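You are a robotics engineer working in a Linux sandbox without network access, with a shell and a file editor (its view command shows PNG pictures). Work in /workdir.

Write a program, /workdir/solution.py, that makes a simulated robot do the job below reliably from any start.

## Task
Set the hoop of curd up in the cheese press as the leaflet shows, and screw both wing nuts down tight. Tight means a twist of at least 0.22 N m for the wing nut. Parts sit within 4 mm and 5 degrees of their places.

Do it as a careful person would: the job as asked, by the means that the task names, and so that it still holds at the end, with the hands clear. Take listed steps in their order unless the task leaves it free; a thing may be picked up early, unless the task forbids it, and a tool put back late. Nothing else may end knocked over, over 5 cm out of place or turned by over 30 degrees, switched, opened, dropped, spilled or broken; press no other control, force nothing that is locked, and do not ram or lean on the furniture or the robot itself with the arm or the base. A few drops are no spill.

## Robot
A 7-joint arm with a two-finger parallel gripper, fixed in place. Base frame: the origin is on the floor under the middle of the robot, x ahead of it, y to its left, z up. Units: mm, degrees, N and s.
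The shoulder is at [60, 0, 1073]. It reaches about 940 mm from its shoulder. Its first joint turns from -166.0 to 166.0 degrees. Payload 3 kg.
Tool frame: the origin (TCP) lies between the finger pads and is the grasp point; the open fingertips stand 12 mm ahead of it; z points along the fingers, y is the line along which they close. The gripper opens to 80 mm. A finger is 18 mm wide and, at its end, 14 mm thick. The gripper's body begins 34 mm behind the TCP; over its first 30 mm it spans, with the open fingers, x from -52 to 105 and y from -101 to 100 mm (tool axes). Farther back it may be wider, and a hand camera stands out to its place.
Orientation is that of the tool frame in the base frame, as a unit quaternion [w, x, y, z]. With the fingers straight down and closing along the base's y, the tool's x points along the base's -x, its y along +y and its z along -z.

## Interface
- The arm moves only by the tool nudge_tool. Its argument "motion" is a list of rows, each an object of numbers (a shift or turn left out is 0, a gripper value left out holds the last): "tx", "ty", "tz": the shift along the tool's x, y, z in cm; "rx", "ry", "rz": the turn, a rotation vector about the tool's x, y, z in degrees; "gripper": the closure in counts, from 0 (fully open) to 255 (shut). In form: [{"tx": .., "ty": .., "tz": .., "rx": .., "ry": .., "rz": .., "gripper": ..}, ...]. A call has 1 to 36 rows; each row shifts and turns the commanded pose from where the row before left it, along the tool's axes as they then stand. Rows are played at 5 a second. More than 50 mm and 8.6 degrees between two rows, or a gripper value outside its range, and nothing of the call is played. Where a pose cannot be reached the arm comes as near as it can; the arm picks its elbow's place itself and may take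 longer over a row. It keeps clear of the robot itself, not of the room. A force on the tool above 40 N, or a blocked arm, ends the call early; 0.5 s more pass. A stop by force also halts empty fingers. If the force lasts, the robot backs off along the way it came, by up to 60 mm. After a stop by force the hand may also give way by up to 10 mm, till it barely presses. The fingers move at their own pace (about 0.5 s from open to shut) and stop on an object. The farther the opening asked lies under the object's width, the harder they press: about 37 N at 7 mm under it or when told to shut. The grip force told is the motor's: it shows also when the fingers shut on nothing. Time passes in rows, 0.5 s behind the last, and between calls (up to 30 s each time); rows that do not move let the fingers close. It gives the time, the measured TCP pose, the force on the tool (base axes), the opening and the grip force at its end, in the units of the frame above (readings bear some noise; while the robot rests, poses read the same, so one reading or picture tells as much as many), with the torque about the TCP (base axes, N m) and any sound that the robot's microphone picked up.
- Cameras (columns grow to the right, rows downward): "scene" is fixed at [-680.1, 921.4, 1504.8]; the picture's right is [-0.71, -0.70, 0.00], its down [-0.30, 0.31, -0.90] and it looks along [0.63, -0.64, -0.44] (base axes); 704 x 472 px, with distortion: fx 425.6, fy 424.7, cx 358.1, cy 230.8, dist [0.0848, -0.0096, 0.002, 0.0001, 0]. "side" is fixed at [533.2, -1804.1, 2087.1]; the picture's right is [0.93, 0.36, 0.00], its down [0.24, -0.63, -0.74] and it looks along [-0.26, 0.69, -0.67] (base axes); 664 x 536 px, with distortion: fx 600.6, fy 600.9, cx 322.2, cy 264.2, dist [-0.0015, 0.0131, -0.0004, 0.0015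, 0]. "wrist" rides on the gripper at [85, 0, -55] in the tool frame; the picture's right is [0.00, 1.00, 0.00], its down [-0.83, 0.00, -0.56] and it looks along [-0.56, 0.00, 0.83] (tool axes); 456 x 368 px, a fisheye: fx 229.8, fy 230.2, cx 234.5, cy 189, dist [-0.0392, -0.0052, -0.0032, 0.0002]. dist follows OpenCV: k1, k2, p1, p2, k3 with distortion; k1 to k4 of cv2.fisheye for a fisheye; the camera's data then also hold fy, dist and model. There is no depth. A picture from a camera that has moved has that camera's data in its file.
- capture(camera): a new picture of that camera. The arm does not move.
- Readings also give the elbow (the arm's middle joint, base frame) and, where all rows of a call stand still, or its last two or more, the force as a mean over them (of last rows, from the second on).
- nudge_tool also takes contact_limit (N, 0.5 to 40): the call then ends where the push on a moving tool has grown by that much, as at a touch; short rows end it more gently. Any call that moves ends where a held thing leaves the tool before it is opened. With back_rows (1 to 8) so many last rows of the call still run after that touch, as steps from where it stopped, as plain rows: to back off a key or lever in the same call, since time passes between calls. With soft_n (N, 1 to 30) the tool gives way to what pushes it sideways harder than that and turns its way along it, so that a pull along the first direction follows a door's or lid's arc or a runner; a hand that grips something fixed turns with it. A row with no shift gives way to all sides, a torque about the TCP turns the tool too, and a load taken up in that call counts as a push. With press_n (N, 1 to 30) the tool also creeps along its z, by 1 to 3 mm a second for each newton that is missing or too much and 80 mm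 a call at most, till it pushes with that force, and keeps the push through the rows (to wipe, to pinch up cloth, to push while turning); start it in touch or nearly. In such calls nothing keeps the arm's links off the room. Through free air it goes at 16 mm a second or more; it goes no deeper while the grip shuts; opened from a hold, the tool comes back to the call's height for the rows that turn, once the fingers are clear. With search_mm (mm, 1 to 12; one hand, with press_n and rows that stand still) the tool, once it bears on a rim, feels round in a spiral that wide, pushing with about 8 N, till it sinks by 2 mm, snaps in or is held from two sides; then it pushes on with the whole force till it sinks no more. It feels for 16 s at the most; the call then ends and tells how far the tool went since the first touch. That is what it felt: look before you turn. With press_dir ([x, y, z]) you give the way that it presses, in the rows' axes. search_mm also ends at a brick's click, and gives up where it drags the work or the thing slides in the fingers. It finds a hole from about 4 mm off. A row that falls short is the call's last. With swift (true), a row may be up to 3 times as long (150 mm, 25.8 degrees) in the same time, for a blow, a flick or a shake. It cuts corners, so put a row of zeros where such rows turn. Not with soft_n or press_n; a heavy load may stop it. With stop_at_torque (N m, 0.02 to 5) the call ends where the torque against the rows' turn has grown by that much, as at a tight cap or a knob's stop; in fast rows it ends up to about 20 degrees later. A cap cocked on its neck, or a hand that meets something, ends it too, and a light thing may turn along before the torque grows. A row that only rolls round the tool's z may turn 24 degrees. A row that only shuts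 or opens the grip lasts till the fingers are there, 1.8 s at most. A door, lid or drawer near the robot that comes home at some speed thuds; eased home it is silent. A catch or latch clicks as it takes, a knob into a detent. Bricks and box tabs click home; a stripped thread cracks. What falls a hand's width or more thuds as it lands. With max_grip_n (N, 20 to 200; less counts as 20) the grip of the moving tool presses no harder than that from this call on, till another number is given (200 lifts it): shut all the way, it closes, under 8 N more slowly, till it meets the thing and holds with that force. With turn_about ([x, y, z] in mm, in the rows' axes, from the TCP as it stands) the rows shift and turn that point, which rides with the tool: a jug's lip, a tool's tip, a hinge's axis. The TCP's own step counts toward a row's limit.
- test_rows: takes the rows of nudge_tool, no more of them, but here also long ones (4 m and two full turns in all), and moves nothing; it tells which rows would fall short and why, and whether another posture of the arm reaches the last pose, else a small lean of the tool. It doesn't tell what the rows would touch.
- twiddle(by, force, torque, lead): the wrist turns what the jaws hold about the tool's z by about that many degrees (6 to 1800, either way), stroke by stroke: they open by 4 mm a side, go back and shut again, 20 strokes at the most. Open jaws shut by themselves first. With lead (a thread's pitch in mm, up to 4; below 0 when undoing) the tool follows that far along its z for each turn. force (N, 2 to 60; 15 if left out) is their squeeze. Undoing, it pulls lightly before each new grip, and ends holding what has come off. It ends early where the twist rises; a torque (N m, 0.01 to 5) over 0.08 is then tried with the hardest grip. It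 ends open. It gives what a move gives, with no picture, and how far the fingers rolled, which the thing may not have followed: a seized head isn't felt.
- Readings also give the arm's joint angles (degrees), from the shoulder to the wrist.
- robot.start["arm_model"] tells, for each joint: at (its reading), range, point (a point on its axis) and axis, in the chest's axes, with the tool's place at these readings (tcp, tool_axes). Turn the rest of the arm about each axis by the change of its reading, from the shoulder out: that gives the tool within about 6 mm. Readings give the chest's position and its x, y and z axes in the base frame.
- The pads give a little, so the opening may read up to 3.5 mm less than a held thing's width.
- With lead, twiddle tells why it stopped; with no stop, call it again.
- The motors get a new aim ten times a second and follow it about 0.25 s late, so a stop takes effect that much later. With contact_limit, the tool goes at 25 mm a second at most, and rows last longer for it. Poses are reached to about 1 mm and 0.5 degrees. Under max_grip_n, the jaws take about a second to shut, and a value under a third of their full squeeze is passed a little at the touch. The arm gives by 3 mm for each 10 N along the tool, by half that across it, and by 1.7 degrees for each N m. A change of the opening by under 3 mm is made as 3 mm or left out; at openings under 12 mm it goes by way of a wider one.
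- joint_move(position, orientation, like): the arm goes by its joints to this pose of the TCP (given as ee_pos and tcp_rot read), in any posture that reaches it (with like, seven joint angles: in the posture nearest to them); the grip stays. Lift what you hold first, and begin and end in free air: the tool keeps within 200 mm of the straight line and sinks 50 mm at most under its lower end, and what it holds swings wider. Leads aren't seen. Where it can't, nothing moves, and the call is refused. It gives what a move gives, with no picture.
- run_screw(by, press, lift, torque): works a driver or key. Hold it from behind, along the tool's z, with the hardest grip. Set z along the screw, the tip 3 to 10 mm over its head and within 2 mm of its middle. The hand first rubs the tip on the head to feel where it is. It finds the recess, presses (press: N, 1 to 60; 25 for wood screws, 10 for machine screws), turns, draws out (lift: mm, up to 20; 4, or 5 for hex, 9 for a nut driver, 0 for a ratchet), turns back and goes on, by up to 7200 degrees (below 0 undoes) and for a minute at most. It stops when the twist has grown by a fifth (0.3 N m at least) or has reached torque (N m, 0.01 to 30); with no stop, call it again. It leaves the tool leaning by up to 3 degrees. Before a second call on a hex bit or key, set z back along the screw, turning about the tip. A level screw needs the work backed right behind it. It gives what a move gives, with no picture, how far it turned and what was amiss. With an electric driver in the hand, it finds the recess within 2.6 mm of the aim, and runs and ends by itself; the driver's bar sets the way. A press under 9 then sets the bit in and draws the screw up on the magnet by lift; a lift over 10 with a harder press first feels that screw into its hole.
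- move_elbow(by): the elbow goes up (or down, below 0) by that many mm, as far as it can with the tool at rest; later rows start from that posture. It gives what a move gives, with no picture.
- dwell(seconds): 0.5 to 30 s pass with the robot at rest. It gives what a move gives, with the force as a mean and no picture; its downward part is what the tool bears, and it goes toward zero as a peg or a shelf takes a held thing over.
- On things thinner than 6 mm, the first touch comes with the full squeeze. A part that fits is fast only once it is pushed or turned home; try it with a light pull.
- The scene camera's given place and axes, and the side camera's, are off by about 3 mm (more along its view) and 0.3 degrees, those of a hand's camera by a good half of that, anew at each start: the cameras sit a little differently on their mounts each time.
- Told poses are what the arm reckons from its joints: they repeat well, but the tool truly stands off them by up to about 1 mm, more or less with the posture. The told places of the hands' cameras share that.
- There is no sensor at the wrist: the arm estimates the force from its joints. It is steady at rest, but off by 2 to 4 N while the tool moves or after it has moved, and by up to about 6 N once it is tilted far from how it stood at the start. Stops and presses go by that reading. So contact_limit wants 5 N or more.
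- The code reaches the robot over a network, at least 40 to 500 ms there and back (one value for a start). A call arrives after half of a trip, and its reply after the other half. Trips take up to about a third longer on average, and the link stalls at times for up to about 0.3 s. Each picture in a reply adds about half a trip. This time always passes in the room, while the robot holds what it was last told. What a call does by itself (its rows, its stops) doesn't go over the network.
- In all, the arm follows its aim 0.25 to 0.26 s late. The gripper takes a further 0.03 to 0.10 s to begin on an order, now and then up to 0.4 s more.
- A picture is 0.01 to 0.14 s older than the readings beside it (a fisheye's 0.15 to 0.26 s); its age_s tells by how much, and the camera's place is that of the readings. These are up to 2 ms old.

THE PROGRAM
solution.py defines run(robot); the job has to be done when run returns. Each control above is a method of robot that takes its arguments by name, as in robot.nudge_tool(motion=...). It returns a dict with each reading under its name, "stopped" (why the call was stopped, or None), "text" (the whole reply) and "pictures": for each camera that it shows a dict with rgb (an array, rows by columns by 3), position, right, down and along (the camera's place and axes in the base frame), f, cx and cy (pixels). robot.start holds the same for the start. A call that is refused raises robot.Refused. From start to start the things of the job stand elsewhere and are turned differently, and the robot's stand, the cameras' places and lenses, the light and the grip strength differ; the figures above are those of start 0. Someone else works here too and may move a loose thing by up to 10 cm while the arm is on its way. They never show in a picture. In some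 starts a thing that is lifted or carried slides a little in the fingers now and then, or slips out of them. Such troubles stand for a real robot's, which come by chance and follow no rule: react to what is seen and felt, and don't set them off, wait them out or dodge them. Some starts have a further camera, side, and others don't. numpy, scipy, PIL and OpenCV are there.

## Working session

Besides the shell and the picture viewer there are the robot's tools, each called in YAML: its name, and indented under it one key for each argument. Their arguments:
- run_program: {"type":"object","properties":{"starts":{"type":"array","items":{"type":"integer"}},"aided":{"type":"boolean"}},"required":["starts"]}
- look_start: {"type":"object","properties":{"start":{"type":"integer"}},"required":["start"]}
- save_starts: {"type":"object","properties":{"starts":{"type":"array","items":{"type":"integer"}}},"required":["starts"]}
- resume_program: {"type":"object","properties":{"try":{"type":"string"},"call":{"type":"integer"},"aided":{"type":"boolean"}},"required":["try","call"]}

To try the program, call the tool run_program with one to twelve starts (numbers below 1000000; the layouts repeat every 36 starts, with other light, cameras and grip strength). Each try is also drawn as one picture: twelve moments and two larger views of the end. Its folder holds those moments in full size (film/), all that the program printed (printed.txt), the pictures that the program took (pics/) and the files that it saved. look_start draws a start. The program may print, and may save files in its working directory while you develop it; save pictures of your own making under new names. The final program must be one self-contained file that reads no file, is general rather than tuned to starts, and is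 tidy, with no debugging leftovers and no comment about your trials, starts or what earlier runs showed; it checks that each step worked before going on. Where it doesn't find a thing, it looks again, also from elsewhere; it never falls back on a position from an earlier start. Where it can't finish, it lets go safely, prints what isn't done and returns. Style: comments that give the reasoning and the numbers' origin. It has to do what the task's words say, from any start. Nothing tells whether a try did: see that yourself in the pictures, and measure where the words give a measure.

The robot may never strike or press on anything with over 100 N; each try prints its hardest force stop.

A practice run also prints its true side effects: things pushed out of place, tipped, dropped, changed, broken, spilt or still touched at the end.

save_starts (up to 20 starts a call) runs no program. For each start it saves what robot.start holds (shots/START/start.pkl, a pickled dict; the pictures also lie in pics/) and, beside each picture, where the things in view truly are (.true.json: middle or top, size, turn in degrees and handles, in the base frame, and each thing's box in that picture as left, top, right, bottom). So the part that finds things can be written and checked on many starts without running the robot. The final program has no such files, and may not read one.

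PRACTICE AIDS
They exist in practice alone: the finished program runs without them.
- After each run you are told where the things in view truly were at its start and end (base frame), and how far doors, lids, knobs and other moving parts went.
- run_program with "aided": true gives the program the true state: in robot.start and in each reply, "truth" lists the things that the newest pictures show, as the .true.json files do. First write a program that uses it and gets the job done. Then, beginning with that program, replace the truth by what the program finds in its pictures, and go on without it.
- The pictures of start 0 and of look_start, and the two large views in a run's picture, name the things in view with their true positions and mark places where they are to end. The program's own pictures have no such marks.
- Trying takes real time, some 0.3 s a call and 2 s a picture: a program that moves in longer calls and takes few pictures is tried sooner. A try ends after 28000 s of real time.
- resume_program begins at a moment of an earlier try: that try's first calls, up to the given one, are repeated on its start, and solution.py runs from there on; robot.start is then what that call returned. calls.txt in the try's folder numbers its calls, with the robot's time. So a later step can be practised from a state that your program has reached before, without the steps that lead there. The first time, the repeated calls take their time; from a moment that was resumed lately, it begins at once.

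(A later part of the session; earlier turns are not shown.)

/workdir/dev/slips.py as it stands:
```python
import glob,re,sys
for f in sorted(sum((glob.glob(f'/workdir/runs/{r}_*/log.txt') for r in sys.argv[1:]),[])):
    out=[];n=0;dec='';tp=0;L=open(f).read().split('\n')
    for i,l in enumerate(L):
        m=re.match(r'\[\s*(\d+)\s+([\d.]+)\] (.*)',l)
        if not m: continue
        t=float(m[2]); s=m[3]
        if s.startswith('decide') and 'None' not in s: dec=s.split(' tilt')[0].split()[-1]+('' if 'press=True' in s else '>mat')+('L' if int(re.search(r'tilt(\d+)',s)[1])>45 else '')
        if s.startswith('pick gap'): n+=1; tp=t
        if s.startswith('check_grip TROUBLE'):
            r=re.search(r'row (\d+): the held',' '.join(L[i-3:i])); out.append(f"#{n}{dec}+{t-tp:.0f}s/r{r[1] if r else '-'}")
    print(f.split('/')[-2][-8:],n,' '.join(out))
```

```bash
cd /workdir && cat src/70_scene.py src/58_find.py
```

```text
# ---------------------------------------------------------------- what is where

# Places to look from, in the board's axes: x, y, height and turn of the tool. The first three cover the
# top; their turns and the jaws' openings differ, which lets the camera's error on its seat be told apart.
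LOOKOUTS = [(-190, -85, 270, 30, 50), (20, -85, 270, 0, 80), (265, -85, 270, -30, 25),
            (300, -30, 200, -70, 80), (-260, -30, 240, 60, 80), (130, -140, 270, 25, 80), (-90, -140, 270, -25, 80),
            (230, 40, 290, 50, 80), (-190, 40, 290, -50, 80)]
PARTS = [HOOP, CUP, PAN, BAR, FOLLOWER, BLOCK, SPRING, COLLAR, NUT]     # large ones first: they hide the others
RIDERS = (SPRING, COLLAR, NUT)


class Scene:
    """Looks, and keeps track of the press, of what sits in it and of the loose parts."""

    def __init__(self, robot, arm):
        self.robot, self.arm, self.mount = robot, arm, Pose()
        self.board = self.finder = self.base = None
        self.stack, self.loose = [], []

    @property
    def press(self):
        return [self.base] + self.stack

    def room(self, without=None):
        leaflet = self.finder.leaflet if self.finder else Thing(LEAFLET, self.board.pose)
        return Room(self.arm.chain, self.board, [t for t in self.press + self.loose + [leaflet] if t is not without])

    def look(self):
        self.arm.rest()     # the picture is up to a quarter of a second old
        return View(self.robot.capture(camera="wrist")["pictures"]["wrist"], self.arm.tool, self.arm.gap, self.mount)

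    def look_from(self, lookouts):
        views = []
        for x, y, z, yaw, gap in lookouts:
            pose = self.board.pose @ Pose((x, y, z), spin(2, 90 + yaw) @ DOWN)
            plan = self.room().plan(self.arm.q, self.arm.aim, [pose], Body(self.arm.gap))
            if plan:
                self.arm.travel(plan[0])
                self.arm.jaws(gap)
                views.append(self.look())
        return views

    def overview(self):
        near_right = (self.board.pose.inv() @ self.arm.tool.p)[0] > 20
        return self.look_from(LOOKOUTS[2::-1] if near_right else LOOKOUTS[:3])

    def begin(self):
        """Find the board and the press, correct the camera's seat, and find the parts."""
        arm = self.arm
        views = [View(p, arm.tool if name == "wrist" else None, arm.gap) for name, p in self.robot.start["pictures"].items()]
        pose = guess_board(views)
        for degrees in (70, -140, -70):
            if pose is None:
                arm.play(arm.roll(degrees, 15))
                views.append(self.look())
                pose = guess_board(views)
        if pose is None:
            raise Trouble("the parts board isn't in sight")
        # Until the press is seen, the hand keeps higher than its rods and clear of the board's middle.
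        self.board, self.base = Thing(BOARD, pose), Thing(BASE, pose)
        views = self.overview()
        self.board.pose = guess_board(views) or pose
        board = Mover([self.board], 1)
        board.move(slide(views, board, grid(steps(16, 2), steps(16, 2), [0], [0], [0], steps(2, 1)), [])[0])
        mount = Mover([Thing(FINGER, Pose())], (1.5, 1.5, 2, 0.2, 0.2, 0.2), centre=np.zeros(3))
        level_spread = (5, 5, 0.15, 0.02, 0.02, 1)
        fit(views, [Mover([self.board], level_spread)], [], (6, 4, 2), mount)
        self.mount, self.finder = mount.things[0].pose, Finder(self.board, views)
        for more in [[]] + [[lookout] for lookout in LOOKOUTS[3:]]:
            views += self.look_from(more)
            found = self.finder.search(BASE, 1, views, [])
            if found and found[0][0] > 0.35:
                break
        else:
            raise Trouble("the press isn't in sight")
        self.base = found[0][1]
        self.take_stock(views)
        fit(views, [Mover([self.board], level_spread), Mover([self.base], level_spread)], self.loose, (2, 1.5), mount)
        self.mount = mount.things[0].pose

    def take_stock(self, views, kinds=PARTS):
        """Search the pictures for the parts that are unaccounted for."""
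        for kind in kinds:
            missing = sum(step[0] is kind for step in STEPS) - sum(t.kind is kind for t in self.stack + self.loose)
            if missing > 0:
                self.loose += [thing for _, thing in self.finder.search(kind, missing, views, self.press + self.loose)]

    def survey(self):
        """Look over the whole top anew, as after a slip."""
        views = self.overview()
        self.sight_press(views[len(views) // 2:][:1])
        self.loose = [t for t in self.loose if t.pose.p[2] > self.base.pose.p[2] + DECK - 2 and t.tilt < 45]   # askew in the press
        self.take_stock(views)
        return views

    def wanted(self, kind):
        """The loose parts of a kind; if none is known, look for them from one place after another."""
        views = []
        for lookout in [None] + LOOKOUTS[3:]:
            if not any(t.kind is kind for t in self.loose):
                views += self.look_from([lookout]) if lookout else self.survey()
                self.take_stock(views, [kind])
        return [t for t in self.loose if t.kind is kind]

    def inspect(self, thing):
        """Look at a loose part closely from both its ends and from the robot's side; returns it as relocate does."""
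        x, y, _ = self.board.pose.inv() @ thing.middle
        along = (heading(self.board.pose.R.T @ thing.pose.axis) + 90) % 180 if thing.tilt > 45 else 90
        views = []
        for yaw in (along, along - 90, along - 180):
            dx, dy, _ = spin(2, yaw) @ -Y       # toward the camera
            for back, z in ((40, 90), (0, 100), (0, 170), (-40, 170), (0, 270)):
                more = self.look_from([(x + back * dx, y + back * dy, z, yaw, OPEN)])
                views += more
                if more:
                    break
        return self.relocate(thing, views or [self.look()])

    def relocate(self, thing, views):
        """Check a loose part in close pictures, and its neighbours: any of them may have been moved.

        Returns the part at its present place, or None if it is gone."""
        finder, others = self.finder, [t for t in self.press + self.loose if t is not thing]
        self.loose.remove(thing)
        same = Thing(thing.kind, thing.pose)
        finder.refine(views, same, others, (5, 3, 1.5))
        found = [(finder.judge(views, same, others), same)]
        if found[0][0] < SURE + 0.1:
            found += [(score - 0.03, t) for score, t in finder.search(thing.kind, 1, views, others, thing.middle)]
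        score, thing = max(found, key=lambda f: f[0])
        if score < 0.33:
            finder.phantoms.append(same)
            return None
        thing.pose = nearest(thing, same.pose)
        if thing.kind is BLOCK:
            finder.find_socket(views, thing, others)
        for old in self.loose:
            if norm(old.middle - thing.middle) < 220 and any(v.shows(old.middle[None], self.press)[0] for v in views):
                others = [t for t in self.press + self.loose + [thing] if t is not old]
                new = Thing(old.kind, old.pose)
                finder.refine(views, new, others)
                if finder.judge(views, new, others) < LIKELY:
                    for score, new in finder.search(old.kind, 1, views, others, old.middle):
                        old.pose = new.pose if score > SURE else old.pose
        self.loose.append(thing)
        return thing

    def move_press(self, pose):
        step = pose @ self.base.pose.inv()
        self.base.pose = pose
        for thing in self.stack:
            thing.pose = step @ thing.pose

    def sight_press(self, views, others=()):
        """Fit the base and its rods to the pictures, and move along what sits in it. True if they bear it out.

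        Its height and tilt are a little free too: they take up the arm's own error in this posture."""
        before = Pose(level(self.base.pose.p) + Z * self.board.pose.p[2], spin(2, heading(self.base.pose.R[:, 0])))
        others = list(others) + self.loose + self.stack
        for anew in (False, True):
            self.move_press(before)
            for _, found in self.finder.search(BASE, 1, views, others[:len(others) - len(self.stack)], before.p) if anew else ():
                self.move_press(found.pose @ Pose(R=spin(2, 180 * (found.pose.R[:, 0] @ before.R[:, 0] < 0))))
            base = Thing(BASE, self.base.pose)
            base.pose += slide(views, Mover([base], 1), grid(steps(4, 0.4), steps(4, 0.4), [0], [0], [0], [0]), others)[0][:3]
            fit(views, [Mover([base], (1.5, 1.5, 0.4, 0.05, 0.05, 0.6), centre=base.pose @ (0, 0, 100))], others, (2.5, 1.5))
            self.move_press(base.pose)
            if agreement(views, base, others)[0] > 0.3:
                return True
        self.move_press(before)
        return False

    def follow_press(self, view, rod):
        """Find how far the press has turned clockwise about the rod in the hand, and enter that."""
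        mover = Mover([Thing(t.kind, t.pose) for t in self.press if t.kind in (BASE, BAR)], 1, centre=rod)
        others = [t for t in self.stack if t.kind is not BAR]
        move, score = slide([view], mover, grid(steps(2, 1), steps(2, 1), [0], [0], [0], steps(16, 0.25) - 12), others)
        if score < 0.3:
            return 0.0
        mover.move(move)
        self.move_press(mover.things[0].pose)
        return -move[5]

    def sight_held(self, view, held):
        """The held part as the picture shows it, in the base's axes, and its score.

        One picture hardly tells how far off a part is, but between the pads it can only slide downward,
        and pivot about the closing line if it hangs off to one side. The bar is long enough to tell by itself."""
        tool = view.tool
        down = tool.R.T @ -Z
        axes = tool.R @ spin(1, np.degrees(np.arctan2(down[0], down[2])))
        spread, pivots = (0.2, 0.5, 0.8, 0.3, 0.3, 0.3), [0]
        if held.kind in (PAN, CUP, HOOP):
            spread = (0.2, 0.8, 0.8, 2.5, 1.0, 0.5)
        elif held.kind is BAR:
            spread, pivots = (1.5, 1.0, 1.5, 0.3, 3, 1.0), steps(14, 1)
        moves = grid([0], [0], steps(14, 0.5) + 8, [0], pivots, [0]) @ np.kron(np.eye(2), axes.T)
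        best = (0.0, None)
        for searching in (False, True):
            thing = Thing(held.kind, tool @ held.pose)
            mover = Mover([thing], 1, centre=tool @ (PAD * Z))
            for _ in range(2 * searching):
                mover.move(slide([view], mover, moves, [])[0])
            fit([view], [Mover([thing], spread, axes, tool @ (PAD * Z))], [], (4, 2, 1.5))
            best = max(best, (self.finder.judge([view], thing, []) - 0.05 * searching + 1e-6, thing), key=lambda b: b[0])
        return best[1], best[0]

    def sight_rod(self, view, bar):
        """The camera sees the near rod's end in the bar's hole. Returns the hole's place, and the way to the rod."""
        def near(poses):
            return min(poses, key=lambda pose: norm(pose.p - view.eye.p))

        hole = Thing(HOLE, near(bar @ Pose(X * x) for x in (-ROD_X, ROD_X)))
        told = near(self.base.pose @ Pose((x, 0, ROD_TOP)) for x in (-ROD_X, ROD_X))
        rod = Thing(ROD_END, told)
        rod.pose += slide([view], Mover([rod], 1), grid(*[steps(3.5, 0.25)] * 2, *[[0]] * 4), [hole])[0][:3]
        fit([view], [Mover([rod], (1, 1, 0, 0, 0, 0))], [hole], (2, 1.5))
        seen = agreement([view], rod, [hole])[0] > 0.25
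        return hole.pose.p, level((rod.pose if seen else told).p - hole.pose.p)

    def sight_seated(self, views, thing):
        """Fit a part that stands in the press. Its score.

        What is on a rod rides up or down with the bar. One picture confuses that with a shift toward the
        camera, so the part is then held to the rod's axis."""
        others = [t for t in self.press if t is not thing]
        spread = (1.0, 1.0, 0.4, 0.5, 0.5, 0)
        if thing.kind is BAR:
            spread = (0.5, 0.5, 1, 0.5, 2.5, 0.3)
        elif thing.kind in RIDERS:
            free = 0.3 if len(views) == 1 else 2.0
            spread, aside = (free, free, 1.5, 1.5, 1.5, 5), steps(2 * free, 1)
            x, _, z = self.base.pose.inv() @ thing.pose.p
            tries = [Thing(thing.kind, self.base.pose @ Pose((np.sign(x) * ROD_X, 0, z), spin(2, a)))
                     for a in range(0, 180 if thing.kind is NUT else 1, 10)]
            slid = [slide(views, Mover([t], 1), grid(aside, aside, steps(9, 0.5), [0], [0], [0]), others) for t in tries]
            best = int(np.argmax([score for _, score in slid]))
            thing.pose = tries[best].pose + slid[best][0][:3]
        fit(views, [Mover([thing], spread, self.base.pose.R, thing.pose.p)], others, (4, 2, 1.5))
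        return self.finder.judge(views, thing, others)


# ---------------------------------------------------------------- finding the parts

SURE, LIKELY = 0.5, 0.2     # scores of Finder.judge: true parts get 0.4 to 0.85, clutter seldom over 0.3


def grid(*spans):
    """Rows of all combinations of the values in the spans."""
    return np.array(np.meshgrid(*spans, indexing="ij"), float).reshape(len(spans), -1).T


def steps(reach, step):
    return np.arange(-int(reach / step), int(reach / step) + 1) * step


def nearest(thing, pose):
    """Of the poses in which a part looks as it does, the one nearest to the given pose."""
    alike = []
    for end in [Pose()] + [Pose(Z * thing.kind.height, spin(0, 180))] * (thing.kind in (SPRING, COLLAR, BAR)):
        about_axis = twist((thing.pose @ end).R.T @ pose.R)
        alike.append(thing.pose @ end @ Pose(R=spin(2, 180 * round(about_axis / 180) if thing.kind in (BAR, NUT) else about_axis)))
    return min(alike, key=lambda p: norm(p.gap_to(pose)[3:]))


class Finder:
    """Finds loose parts on and round the board."""

    CELL = 2.5      # mm per cell of the map that colours are gathered in

    def __init__(self, board, views):
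        self.board = board
        self.phantoms = []      # finds that a closer look didn't bear out
        mat = board.pose @ grid(steps(300, 10), steps(120, 10), [0])
        seen = np.vstack([sample(v.chroma, v.project(mat[v.shows(mat, [])])) for v in views])
        warmth = seen[:, 0] - seen[:, 1]
        low, high = np.percentile(warmth, [10, 55])     # wood is warmer than the mat, the cup cooler
        self.white = np.median(seen[(warmth > low) & (warmth < high), :2], 0) + [0.11, -0.06]
        self.leaflet = self.find_leaflet(views)

    def find_leaflet(self, views):
        """It is white on white, but full of print: take the stretch of its width that holds most edges."""
        xs = steps(420, 4)
        points = self.board.pose @ SHEET @ grid(xs, np.arange(10, 130, 4), [0])
        shown = np.array([v.shows(points, []) for v in views])
        edges = shown * np.array([sample(v.lines.max(0), v.project(points)) for v in views])
        edges, shown = (a.sum(0).reshape(len(xs), -1).sum(1) for a in (edges, shown))
        x = max(steps(140, 4), key=lambda x: (edges / (shown + 1))[np.abs(xs - x) < 210].sum())
        return Thing(LEAFLET, self.board.pose @ Pose(X * x))

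    def ground(self, points):
        """Height of the board or the table under the points."""
        q = self.board.pose.inv() @ points
        return self.board.pose.p[2] - BOARD_THICK * ((np.abs(q[..., 0]) > 330) | (np.abs(q[..., 1]) > 150))

    def lay(self, kind, R, place):
        """The part, turned by R, at rest with its middle over the place; it leans if the board's edge is under it."""
        def heights(R):
            points = place + (kind.skin - kind.middle) @ R.T
            ground = self.ground(points)
            return points[:, 2] - ground, ground > self.board.pose.p[2] - 1

        local = self.board.pose.inv() @ place
        outward = self.board.pose.R @ (np.sign(local) * [abs(local[0]) > 330, abs(local[1]) > 150, 0])
        room, over_board = heights(R)
        if outward.any() and over_board.any() and not (kind is SPRING and R[2, 2] > 0.9):
            for _ in range(20):
                if not over_board.any() or over_board.all() or room[over_board].min() >= room[~over_board].min() - 0.3:
                    break
                R = turn(np.cross(Z, outward), 1.5) @ R
                room, over_board = heights(R)
        on_peg = kind is COLLAR and min(norm(local[:2] - peg) for peg in PEGS[:2]) < 9
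        return Thing(kind, Pose(place - R @ kind.middle + Z * (12.0 * on_peg - room.min()), R))

    def on_table(self, points):
        """The top ends 50 mm before the board and 70 mm beside it; the leaflet closes off the back."""
        x, y, _ = np.moveaxis(self.board.pose.inv() @ points, -1, 0)
        before_leaflet = np.abs((self.leaflet.pose.inv() @ points)[..., 0]) < 215
        return (np.abs(x) < 396) & (y > -196) & (y < np.where(before_leaflet, 175, 290))

    def spots(self, kind, views, others):
        """Places where the kind's colour gathers, the likeliest first, and how far off they may be."""
        cell = 60.0 if kind in (PAN, HOOP) else self.CELL      # white on white: try everywhere
        xs, ys = steps(420, cell), steps(260, cell) + 40
        cells = (self.board.pose @ grid(xs, ys, [0])).reshape(len(xs), len(ys), 3)
        cells[..., 2] = self.ground(cells) + min(kind.height / 2, 45 if kind is HOOP else 20)
        if cell != self.CELL:
            return cells[self.on_table(cells)], 0.6 * cell
        votes, counts = np.zeros((2,) + cells.shape[:2], np.float32)
        for view in views:
            at = view.project(cells)
            like = sample(view.likeness(kind.colour, self.white), at)
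            if kind is NUT:     # on the white top it shows only by its shading
                light = np.clip(sample(view.chroma, at)[..., 2] * 45, 0, 255).astype(np.uint8)
                like = like * ramp(cv2.absdiff(light, cv2.medianBlur(light, 17)) / 45, 0.04, 0.2)
            if kind is FOLLOWER:    # the board's narrow rim is of the same wood
                like = cv2.morphologyEx(like, cv2.MORPH_OPEN, np.ones((9, 9)))
            weight = sample(view.usable * (1 - view.mask(others + view.hand + [Thing(PEG_SET, self.board.pose)] * (kind is NUT), 2)), at) \
                * (300 / np.linalg.norm(cells - view.eye.p, axis=2)) ** 4
            votes, counts = votes + like * weight, counts + weight
        votes, size = self.on_table(cells) * votes / (counts + 0.05), (14 if kind is NUT else kind.radius) / cell
        score = blur(votes, 0.5 * size) - 0.7 * blur(votes, 1.3 * size)
        peaks = (score == cv2.dilate(score, np.ones((int(size) * 2 + 1,) * 2))) & (score > max(0.015, 0.1 * score.max()))
        return cells[peaks][np.argsort(-score[peaks])], 6 + 0.35 * kind.radius

    def judge(self, views, thing, others):
        """From 0 to 1: how well edges and colour bear the thing out."""
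        kind, (edges, count) = thing.kind, agreement(views, thing, others)
        some = slice(None, None, len(kind.skin) // 250 + 1)
        normals = kind.normals[some] @ thing.pose.R.T
        points = thing.pose @ kind.skin[some] + 0.6 * normals
        inside = shown = whole = spill = 1e-6
        for view in views:
            like, mask = view.likeness(kind.colour, self.white), view.mask([thing])
            pixels = np.maximum((unit(view.eye.p - points) * normals).sum(1), 0) * view.bare().shows(points, [thing])
            pixels *= (mask * view.usable).sum() / (pixels.sum() + 1e-6)    # of the picture, for each point
            whole += pixels.sum()
            pixels *= view.shows(points, others)
            inside, shown = inside + pixels @ sample(like, view.project(points)), shown + pixels.sum()
            if kind.colour != "plain":      # the colour has to end where the part does
                round_it = view.mask([thing], int(1 + 1200 / norm(thing.middle - view.eye.p))) - mask
                spill += (like * round_it * view.usable * (1 - view.mask(others + view.hand, 1))).sum()
        colour = ramp(inside / (shown + spill), 0.1, 0.5 if kind.colour == "plain" else 0.9)
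        return edges * (0.4 + 0.6 * colour) * ramp(count, 5, 25) * ramp(shown / whole, 0.1, 0.5 if kind is NUT else 0.2)

    def refine(self, views, thing, others, spans=(3.0, 1.5)):
        """Fit a resting part. It is held level unless it may lean on the board's edge, where a slim one would topple."""
        ground = self.ground(thing.pose @ (thing.kind.skin * [1.05, 1.05, 1]))
        height, tilt = 0.4, 3.0 if thing.kind is NUT and thing.tilt > 45 else 0.1
        if np.ptp(ground) > 1 and (thing.tilt > 1 or thing.kind.radius > 30):
            height, tilt = 3.0, 5.0
        fit(views, [Mover([thing], (5, 5, height, tilt, tilt, 8))], others, spans)

    @staticmethod
    def find_socket(views, block, others):
        """Turn the block end for end if its faces say so: the socket is far darker than the ring round it."""
        circle = spin(2, np.arange(0, 360, 15)) @ X
        disc, ring = (np.vstack([r * circle for r in radii]) for radii in ((4, 7, 10), (16, 18.5)))
        vote = 0.0
        for view, (z, side) in itertools.product(views, ((-0.6, -1), (BLOCK.height + 0.6, 1))):
            facing = side * unit(view.eye.p - block.middle) @ block.pose.axis
            inner, outer = (block.pose @ (points + z * Z) for points in (disc, ring))
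            if facing > 0.45 and view.shows(np.vstack([inner, outer]), others).mean() > 0.9:
                inner, outer = (sample(view.chroma, view.project(points))[:, 2] for points in (inner, outer))
                vote += side * np.clip(np.median(outer) - np.percentile(inner, 25) - 0.2, -0.15, 0.15)
        if vote > 0.05:
            block.pose = block.pose @ Pose(Z * BLOCK.height, spin(1, 180))

    def guesses(self, kind, place, views, others, reach):
        """(score, turn, place, views) for the ways to lie that meet most edges within reach of a place."""
        views = sorted((v for v in views if v.shows(place[None], others)[0] or len(views) == 1 and v.frames(place)),
                       key=lambda v: norm(place - v.eye.p))[:2]
        step = max(1.5, reach / 13)
        moves = grid(steps(reach, step), steps(reach, step), [0], [0], [0], steps(6, 3) if kind.radius > 60 else [0])
        guesses = []
        for tilt, period, roll in kind.rests if views else ():
            found = []
            for yaw in range(0, period or 1, 15):
                R = turn(Z, yaw) @ turn(X, tilt) @ turn(Z, roll)
                thing = self.lay(kind, R, place)
                things = [thing]
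                if kind.radius > 30 and not period and np.ptp(self.ground(place + grid(*[[-70, 70]] * 2, [0]))) > 1:
                    # Near the board's edge it may as well stand level on the board or on the table.
                    things += [Thing(kind, Pose(level(place) + Z * (self.board.pose.p[2] - drop))) for drop in (0, BOARD_THICK)]
                for thing in things:
                    move, score = slide(views, Mover([thing], 1), moves, others)
                    found.append((score, turn(Z, move[5]) @ R, place + move[:3], views))
            guesses += sorted(found, key=lambda f: -f[0])[:3]
        return guesses

    def confirm(self, kind, guesses, others):
        """The guesses' best pose after fitting, and its score."""
        fitted = [(0.0, 0.0, None)]
        for score, R, place, views in guesses:
            if score > 0.7 * max(g[0] for g in guesses):
                move, _ = slide(views, Mover([self.lay(kind, R, place)], 1), grid(*[steps(9, 1.5)] * 2, *[[0]] * 4), others)
                thing = self.lay(kind, R, place + move[:3])
                self.refine(views, thing, others)
                if self.on_table(thing.middle) and not any(thing.overlaps(o) for o in others):
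                    # Of two poses that fit alike the one that explains more wins: so the block's socket counts.
                    score = self.judge(views, thing, others) \
                        - 0.15 * sum(p.kind is kind and norm(p.middle - thing.middle) < 20 for p in self.phantoms)
                    fitted.append(((score - LIKELY) * np.sqrt(agreement(views, thing, others)[1]), score, thing))
        return max(fitted, key=lambda f: f[0])[1:]

    def search(self, kind, count, views, others, around=None):
        """Up to count (score, part) of a kind that aren't among the others; with around, within 150 mm of there."""
        spots, reach = self.spots(kind, views, others)
        if around is not None:
            spots = [around] + [p for p in spots if norm(level(p - around)) < 150]
        if kind is NUT:     # its faint edges would lose against those of its neighbours
            views = [v.without(others + [self.board]) for v in views]
        guesses = (self.guesses(kind, p, views, others, reach + 4 * (kind is NUT)) for p in spots)
        if kind in (PAN, HOOP):
            guesses = sorted(guesses, key=lambda gs: -max([g[0] for g in gs], default=0))
        found = []
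        for group in itertools.islice(guesses, count + 4):
            found = sorted(found + [self.confirm(kind, group, others)], key=lambda f: -f[0])
            found = [f for i, f in enumerate(found) if f[0] > LIKELY and all(norm(f[1].middle - g[1].middle) > 15 for g in found[:i])]
            if sum(score > SURE for score, _ in found) >= count:
                break
        return found[:count]
```

```bash
cd /workdir && cat dev/fake.py dev/fall.sh dev/log.py dev/off.py dev/build.py; python3 dev/slips.py 031 034
```

```text
# kinematic stand-in with the truth as vision: tests the planning on a layout.  fake.py N [N...]
from vis import *
class Fake:
    class Refused(Exception): pass
    def __init__(s,n):
        s.start=world.start(n); a=S.Arm(s); s.chain=a.chain; s.T=a.tool; s.q=a.q; s.gap=80; s.t=0; s.tq=0
    def rep(s,stop=None):
        x,y,z,w=S.Rotation.from_matrix(s.T.R).as_quat()
        return {'ee_pos':s.T.p,'tcp_rot':[w,x,y,z],'joint angles':s.q,'finger_gap':s.gap,'wrist_force':[0,0,0],'ft_torque':[0,0,s.tq],'stopped':stop,'text':'','time_s':round(s.t,1),'grasp_force':0}
    def nudge_tool(s,motion,**k):
        assert 0<len(motion)<=36
        for r in motion:
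            p=np.array([r.get(c,0)*10 for c in('tx','ty','tz')]);v=np.array([r.get(c,0) for c in('rx','ry','rz')]); assert S.norm(p)<=50 and (S.norm(v)<=8.6 or S.norm(v[:2])<1e-6),(p,v)
            s.T=s.T@S.Pose(p,S.from_rotvec(v)); q=s.chain.follow(s.q,s.T); assert q is not None,('unreachable',s.q); s.q=q; s.t+=.2
            if 'gripper' in r: s.gap=80*(1-r['gripper']/255) if r['gripper']<255 else s.width(); s.t+=.4
            s.tq=0
            if k.get('contact_limit') and (s.T@(0,0,12))[2]<740.5: return s.rep('contact')
            if k.get('stop_at_torque') and abs(v[2])<3: s.tq=.7; return s.rep('torque')
        s.t+=.7
        return s.rep()
    def joint_move(s,position,orientation,like):
        s.q=np.array(like); s.T=s.chain.forward(s.q)[0]; s.t+=4; s.log.append('JM'); return s.rep()
    def dwell(s,seconds): s.t+=seconds; return s.rep()
LX={2:-31,11:-42,20:7,21:86,27:-67,28:15,33:-24,0:-47,31:-84,6:18,24:-38,3:-44,10:-22,32:-16}
def test(n):
    r=Fake(n%36); job=S.Job(r); sc=job.scene; b,P=world.layout(S,n); r.log=[]; rng=np.random.default_rng(n)
    for t in P:
        if t.kind is S.NUT and t.tilt>50:
            m=t.middle; R=t.pose.R@S.turn(S.Z,-15); t.pose=S.Pose(m-R@t.kind.middle,R)
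    def begin():
        sc.board=b; sc.base=[t for t in P if t.kind is S.BASE][0]; sc.finder=S.Finder.__new__(S.Finder); sc.finder.board=b; sc.finder.leaflet=S.Thing(S.LEAFLET,b.pose@S.Pose(S.X*LX.get(n%36,-30)))
        assert len(sc.overview())==3; sc.loose=[t for t in P if t is not sc.base]
        for t in sc.loose:
            if t.tilt<1 or t.tilt>50: t.pose=sc.finder.lay(t.kind,t.pose.R if t.tilt>50 or t.kind in(S.NUT,S.BAR) else np.eye(3),t.middle).pose
        if n>=36:
            for t in sc.loose:
                m=t.middle; t.pose=S.Pose(m+np.r_[rng.normal(0,1,2),rng.normal(0,.3)],S.spin(2,rng.normal(0,1.5)))@S.Pose(-m)@t.pose
            t=sc.loose[rng.integers(len(sc.loose))]
            for _ in range(30 if n>=72 and t.kind is not S.COLLAR else 0):
                new=sc.finder.lay(t.kind,t.pose.R if t.tilt>50 else S.swing(t.pose.axis,S.Z)@t.pose.R,t.middle+S.spin(2,rng.uniform(0,360))@S.X*rng.uniform(40,100)); pts=new.pose@t.kind.skin
                if sc.finder.on_table(pts).all() and np.ptp(sc.finder.ground(pts))<1 and sc.room(t).tree.query(pts[pts[:,2]>pts[:,2].min()+3])[0].min()>10:
                    t.pose=new.pose; r.log.append(f'(moved {t.kind.name} {np.round(b.pose.inv()@t.middle)[:2]})'); break
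    sc.begin=begin; sc.look=lambda:types.SimpleNamespace(tool=job.arm.tool,hand=[]); sc.relocate=lambda t,v:(r.log.append(f'INSP{len(v)}') if len(v)>1 else 0,t)[1]; sc.sight_press=lambda *a:True
    sc.sight_held=lambda v,h:(S.Thing(h.kind,v.tool@h.pose),1); sc.sight_seated=lambda v,t:1; sc.follow_press=lambda *a:0; sc.sight_rod=lambda v,b:(b.p,np.zeros(3))
    def fail():
        r.log.append('SURVEY'); sc.overview()
        if r.log.count('SURVEY')>2: raise SystemError
        return []
    sc.survey=fail; last=[0]; d0=job.decide
    def decide(*a):
        t0=time.time(); c=d0(*a)
        if not c: r.log.append('NOGRIP'); return c
        g=c[1][0]; last[0]=g.width; lean=S.angle(c[1][3].axis,-S.Z); dt=time.time()-t0
        tag=f"{c[0].kind.name.split()[-1][:4]}{'' if c[0].tilt<45 else '_L'}{'' if c[2].in_press else '>MAT'}:{lean:.0f}/{S.angle(g.tool.axis,-S.Z):.0f}"+(f'[{dt:.0f}s]' if dt>2.5 else '')
        if (lean>13 or dt>2.5 or not c[2].in_press) and tag not in r.log[-1:]: r.log.append(tag)
        return c
    job.decide=decide; r.width=lambda:last[0] if not any(t.kind is S.NUT and S.norm(t.pose.p-r.T.p)<30 for t in sc.stack) else 19
    t0=time.time(); res='ok'
    try: job.work(); job.stand_clear()
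    except (SystemError,AttributeError): res="FAILED"
    except AssertionError as e: import traceback; res=f"ASSERT {e} {len(sc.stack)} {[f.name for f in traceback.extract_tb(e.__traceback__)]}"
    print(n,res,f'sim{r.t:.0f} cpu{time.time()-t0:.0f}',' '.join(r.log),flush=True)
for n in sys.argv[1:]: test(int(n))
#!/bin/bash
# fall.sh FIRST LAST : fake on a range with two processes
cd /workdir/dev; export OMP_NUM_THREADS=1 OPENBLAS_NUM_THREADS=1
seq $1 $2 | xargs -P2 -n3 python3 fake.py 2>&1 | grep -v '^  \|^Traceback' | sort -n | sed 's/ bar>MAT:0\/0 bar:14\/14//' | cut -c1-170


# ---- DEV LOGGING (not part of the solution)
import pickle, time, traceback, sys
_NAMES={'press base':'BASE','drip pan':'PAN','drain cup':'CUP','cheese hoop':'HOOP','follower disc':'FOLLOWER','pusher block':'BLOCK','cross bar':'BAR','press spring':'SPRING','brass collar':'COLLAR','wing nut':'NUT'}
_L={'f':None,'n':0,'t':0,'truth':None,'looks':0,'job':None}
np.set_printoptions(precision=1,suppress=True,linewidth=200)
def _log(*a):
    if _L['f'] is None: _L['f']=open('log.txt','w')
    print(f"[{_L['n']:4d} {_L['t']:6.1f}]",*a,file=_L['f'],flush=True)
def _dump(t): return None if t is None else (t.kind.name,t.pose.p.copy(),t.pose.R.copy())
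def _state(sc): return dict(board=_dump(sc.board),base=_dump(sc.base),stack=[_dump(t) for t in sc.stack],loose=[_dump(t) for t in sc.loose],mount=(sc.mount.p.copy(),sc.mount.R.copy()),leaflet=_dump(sc.finder and sc.finder.leaflet))
def _err(t):
    if t is None: return 'None'
    c=[x for x in _L['truth'] or [] if globals().get(_NAMES.get(x['name'],'')) is t.kind]
    s=f"{t.kind.name} tilt{t.tilt:.1f}"
    if not c: return s+f' at{t.middle}'
    ref=t.middle if t.kind is not BASE else t.pose@(0,0,110)
    x=min(c,key=lambda x:norm(np.array(x['centre'])-ref)); d=ref-np.array(x['centre'])
    s+=f"/{x['tilt']} err{d}"
    if t.kind in(BASE,BAR,NUT) and t.tilt<45: s+=f" dyaw{(heading(t.pose.R[:,0])-x['yaw']+90)%180-90:.1f}"
    return s
class _Spy:
    def __init__(s,r): s.r=r; s.start=r.start; s.Refused=r.Refused
    def __getattr__(s,k):
        f=getattr(s.r,k)
        def g(**a):
            _L['n']+=1; rep=f(**a); _L['t']=rep.get('time_s',_L['t'])
            if k=='capture':
                _L['truth']=rep.get('truth'); _L['pic']=rep['pictures']
            elif rep.get('stopped') or 'search_mm' in a or k in('joint_move','move_elbow','twiddle'):
                _log('  ',k,{x:y for x,y in a.items() if x not in('motion','position','orientation','like','press_dir')},'STOP',str(rep.get('stopped'))[:150],'F',rep['wrist_force'],'T',rep['ft_torque'],'gap',rep['finger_gap'],'q',np.round(rep['joint angles']))
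            return rep
        return g
def _wrap(cls,name,show,before=None):
    f=getattr(cls,name)
    def g(self,*a,**k):
        t0=time.process_time()
        if before: before(self,a)
        try: r=f(self,*a,**k)
        except Trouble as e: _log(name,'TROUBLE',e); raise
        dt=time.process_time()-t0
        try: s=show(self,a,r)
        except Exception: s='logerr '+traceback.format_exc()
        if s is not None: _log(name,s,f'cpu{dt:.1f}' if dt>1.5 else '')
        return r
    setattr(cls,name,g)
def _look(sc,a,v):
    job=_L['job']; pic={k:x for k,x in v.lens.items() if k!='rgb'}
    pickle.dump(dict(lens=pic,png=cv2.imencode('.png',np.ascontiguousarray(v.lens['rgb']))[1],ee=v.tool.p,R=v.tool.R,gap=v.gap,truth=_L['truth'],state=_state(sc),held=_dump(job.held),q=sc.arm.q,caller=sys._getframe(2).f_code.co_name),open(f"L{_L['n']:04d}.pkl",'wb'))
_wrap(Scene,'look',_look)
_wrap(Scene,'begin',lambda s,a,r:f"mount {np.r_[s.mount.p,rotvec(s.mount.R)*10]} base {_err(s.base)} leaflet {(s.board.pose.inv()@s.finder.leaflet.pose.p)[0]:.0f}\n     "+'\n     '.join(_err(t) for t in s.loose))
_wrap(Scene,'survey',lambda s,a,r:'\n     '+'\n     '.join(_err(t) for t in s.loose))
_wrap(Scene,'relocate',lambda s,a,r:_err(r)+('' if r is None else f' moved {norm(r.middle-a[0].middle):.1f}'))
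_wrap(Scene,'sight_press',lambda s,a,r:f'{r} {_err(s.base)}')
_wrap(Scene,'sight_held',lambda s,a,r:f'score {r[1]:.2f} {_err(r[0])} slid {a[1].pose.gap_to(a[0].tool.inv()@r[0].pose)}')
_wrap(Scene,'sight_seated',lambda s,a,r:f'score {r:.2f} {_err(a[1])} in press {s.base.pose.inv()@a[1].pose.p}')
_wrap(Job,'decide',lambda s,a,r:'None' if not r else f"{r[0].kind.name} tilt{r[0].tilt:.0f} at{(s.scene.board.pose.inv()@r[0].middle)} lean{angle(r[1][3].axis,-Z):.0f} pitch{angle(r[1][0].tool.axis,-Z):.0f} cost{r[1][0].cost:.1f} gap{r[1][1]:.0f} press={r[2].in_press} steps{len(r[3])}")
_wrap(Job,'pick',lambda s,a,r:f'gap {s.arm.gap} F{s.arm.force}')
_wrap(Job,'check_grip',lambda s,a,r:None,lambda s,a:_log('gap',s.arm.gap,'tool z',s.arm.tool.p[2]) if a and s.held.kind is NUT else None)
_wrap(Job,'shove',lambda s,a,r:f'to {s.scene.board.pose.inv()@a[0].middle}')
_wrap(Job,'lower',lambda s,a,r:f'{r} off {a[0].gap_to(s.arm.tool)} F{s.arm.force} gap {s.arm.gap} q{np.round(s.arm.q)}')
_wrap(Scene,'sight_rod',lambda s,a,r:f'{s.base.pose.R.T@r[1]} yaw {(twist(a[1].R@s.base.pose.R.T)+90)%180-90:.2f} tilt {angle(a[1].axis,Z):.1f} z {a[1].p[2]-s.base.pose.p[2]:.1f}')
_wrap(Scene,'follow_press',lambda s,a,r:f'{r} T{s.arm.torque[2]} q7 {s.arm.q[6]:.0f} {_err(s.base)}')
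_wrap(Job,'thread_bar',lambda s,a,r:f'{r}')
_wrap(Job,'centre_bar',lambda s,a,r:f'{a[0]:.0f} {a[1]} F{s.arm.force}')
_wrap(Job,'wind',lambda s,a,r:f'{a} -> {r} T{s.arm.torque.tolist()} F{s.arm.force} gap {s.arm.gap} q7 {s.arm.q[6]}')
_wrap(Job,'start_thread',lambda s,a,r:f'T{s.arm.torque.tolist()} F{s.arm.force} q7 {s.arm.q[6]} held {s.held.pose.p}')
_wrap(Job,'grip_nut',lambda s,a,r:f'F{s.arm.force} gap {s.arm.gap} q{np.round(s.arm.q)}')
_wrap(Job,'sits_right',lambda s,a,r:None if r else 'False')
_wrap(Job,'tighten',lambda s,a,r:f'{r}')
_wrap(Job,'put_in',lambda s,a,r:f'==== done {a[0][0].name}',lambda s,a:pickle.dump(dict(_state(s.scene),white=s.scene.finder.white,aim=(s.arm.aim.p,s.arm.aim.R)),open(f"S{_L['n']:04d}.pkl",'wb')))
_wrap(Arm,'rest',lambda s,a,r:f'T{s.torque.tolist()}' if sys._getframe(2).f_code.co_name=='tighten' else None)
_init=Job.__init__
def _i(s,r): _L['job']=s; _init(s,r)
Job.__init__=_i
_run=run
def run(robot):
    try: _run(_Spy(robot))
    except Exception: _log(traceback.format_exc()); print(traceback.format_exc()[-120:])
    _log('END cpu',time.process_time())
# offline Job at a logged look: job(run, call)
from vis import *
def job(run,n,leaflet=None):
    d=pickle.load(open(f'/workdir/runs/{run}/L{n:04d}.pkl','rb')); st=d['state']
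    j=S.Job(types.SimpleNamespace(start=world.start(0))); sc=j.scene; a=j.arm
    sc.board,sc.base=undump(st['board']),undump(st['base']); sc.stack=[undump(t) for t in st['stack']]; sc.loose=[undump(t) for t in st['loose']]
    sc.finder=S.Finder.__new__(S.Finder); sc.finder.board=sc.board; sc.finder.phantoms=[]; sc.finder.leaflet=undump(st['leaflet'])
    a.tool=a.aim=S.Pose(d['ee'],d['R']); a.q=d['q']; a.gap=d['gap']; j.held=undump(d['held'])
    return j
import sys,glob,pickle
"""build.py [extra files...] : concatenates src/*.py (+ extras) into solution.py"""
s=''.join(open(f).read() for f in sorted(glob.glob('/workdir/src/*.py')))
for f in sys.argv[1:]:
    t=open(f).read()
    if 'MODEL' in t and 'MODEL=' not in s: s+='\nMODEL='+repr(pickle.load(open('/workdir/shots/0/start.pkl','rb'))['arm_model'])+'\n'
    s+=t
open('/workdir/solution.py','w').write(s)
start110 15 
start115 12 
start118 14 #5block+5s/r13
start119 16 #9spring+3s/r5 #16nut>matL+5s/r14
start125 14 
start128 13 
start129 17 #8spring+3s/r7 #14nut>matL+8s/r30 #15nut>matL+3s/r4
start135 12 #12nut>mat+146s/r-
start136 12 
start137 14 #13nut+137s/r5
start138 15 #7bar+3s/r3
start141 15 
start119 12 #11spring+66s/r5
start135 14 #12nut+5s/r12
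start146 15 
start155 15 
start161 7 #6bar>mat+3s/r8 #7bar+4s/r12
start165 14 
start168 15 #14nut+4s/r11
start171 16 
start172 13 #5block+3s/r6
start174 7 #7bar>mat+2s/r4
start175 17 #5follower+4s/r10
start177 15 #3follower+30s/r- #7bar>mat+8s/r6
```

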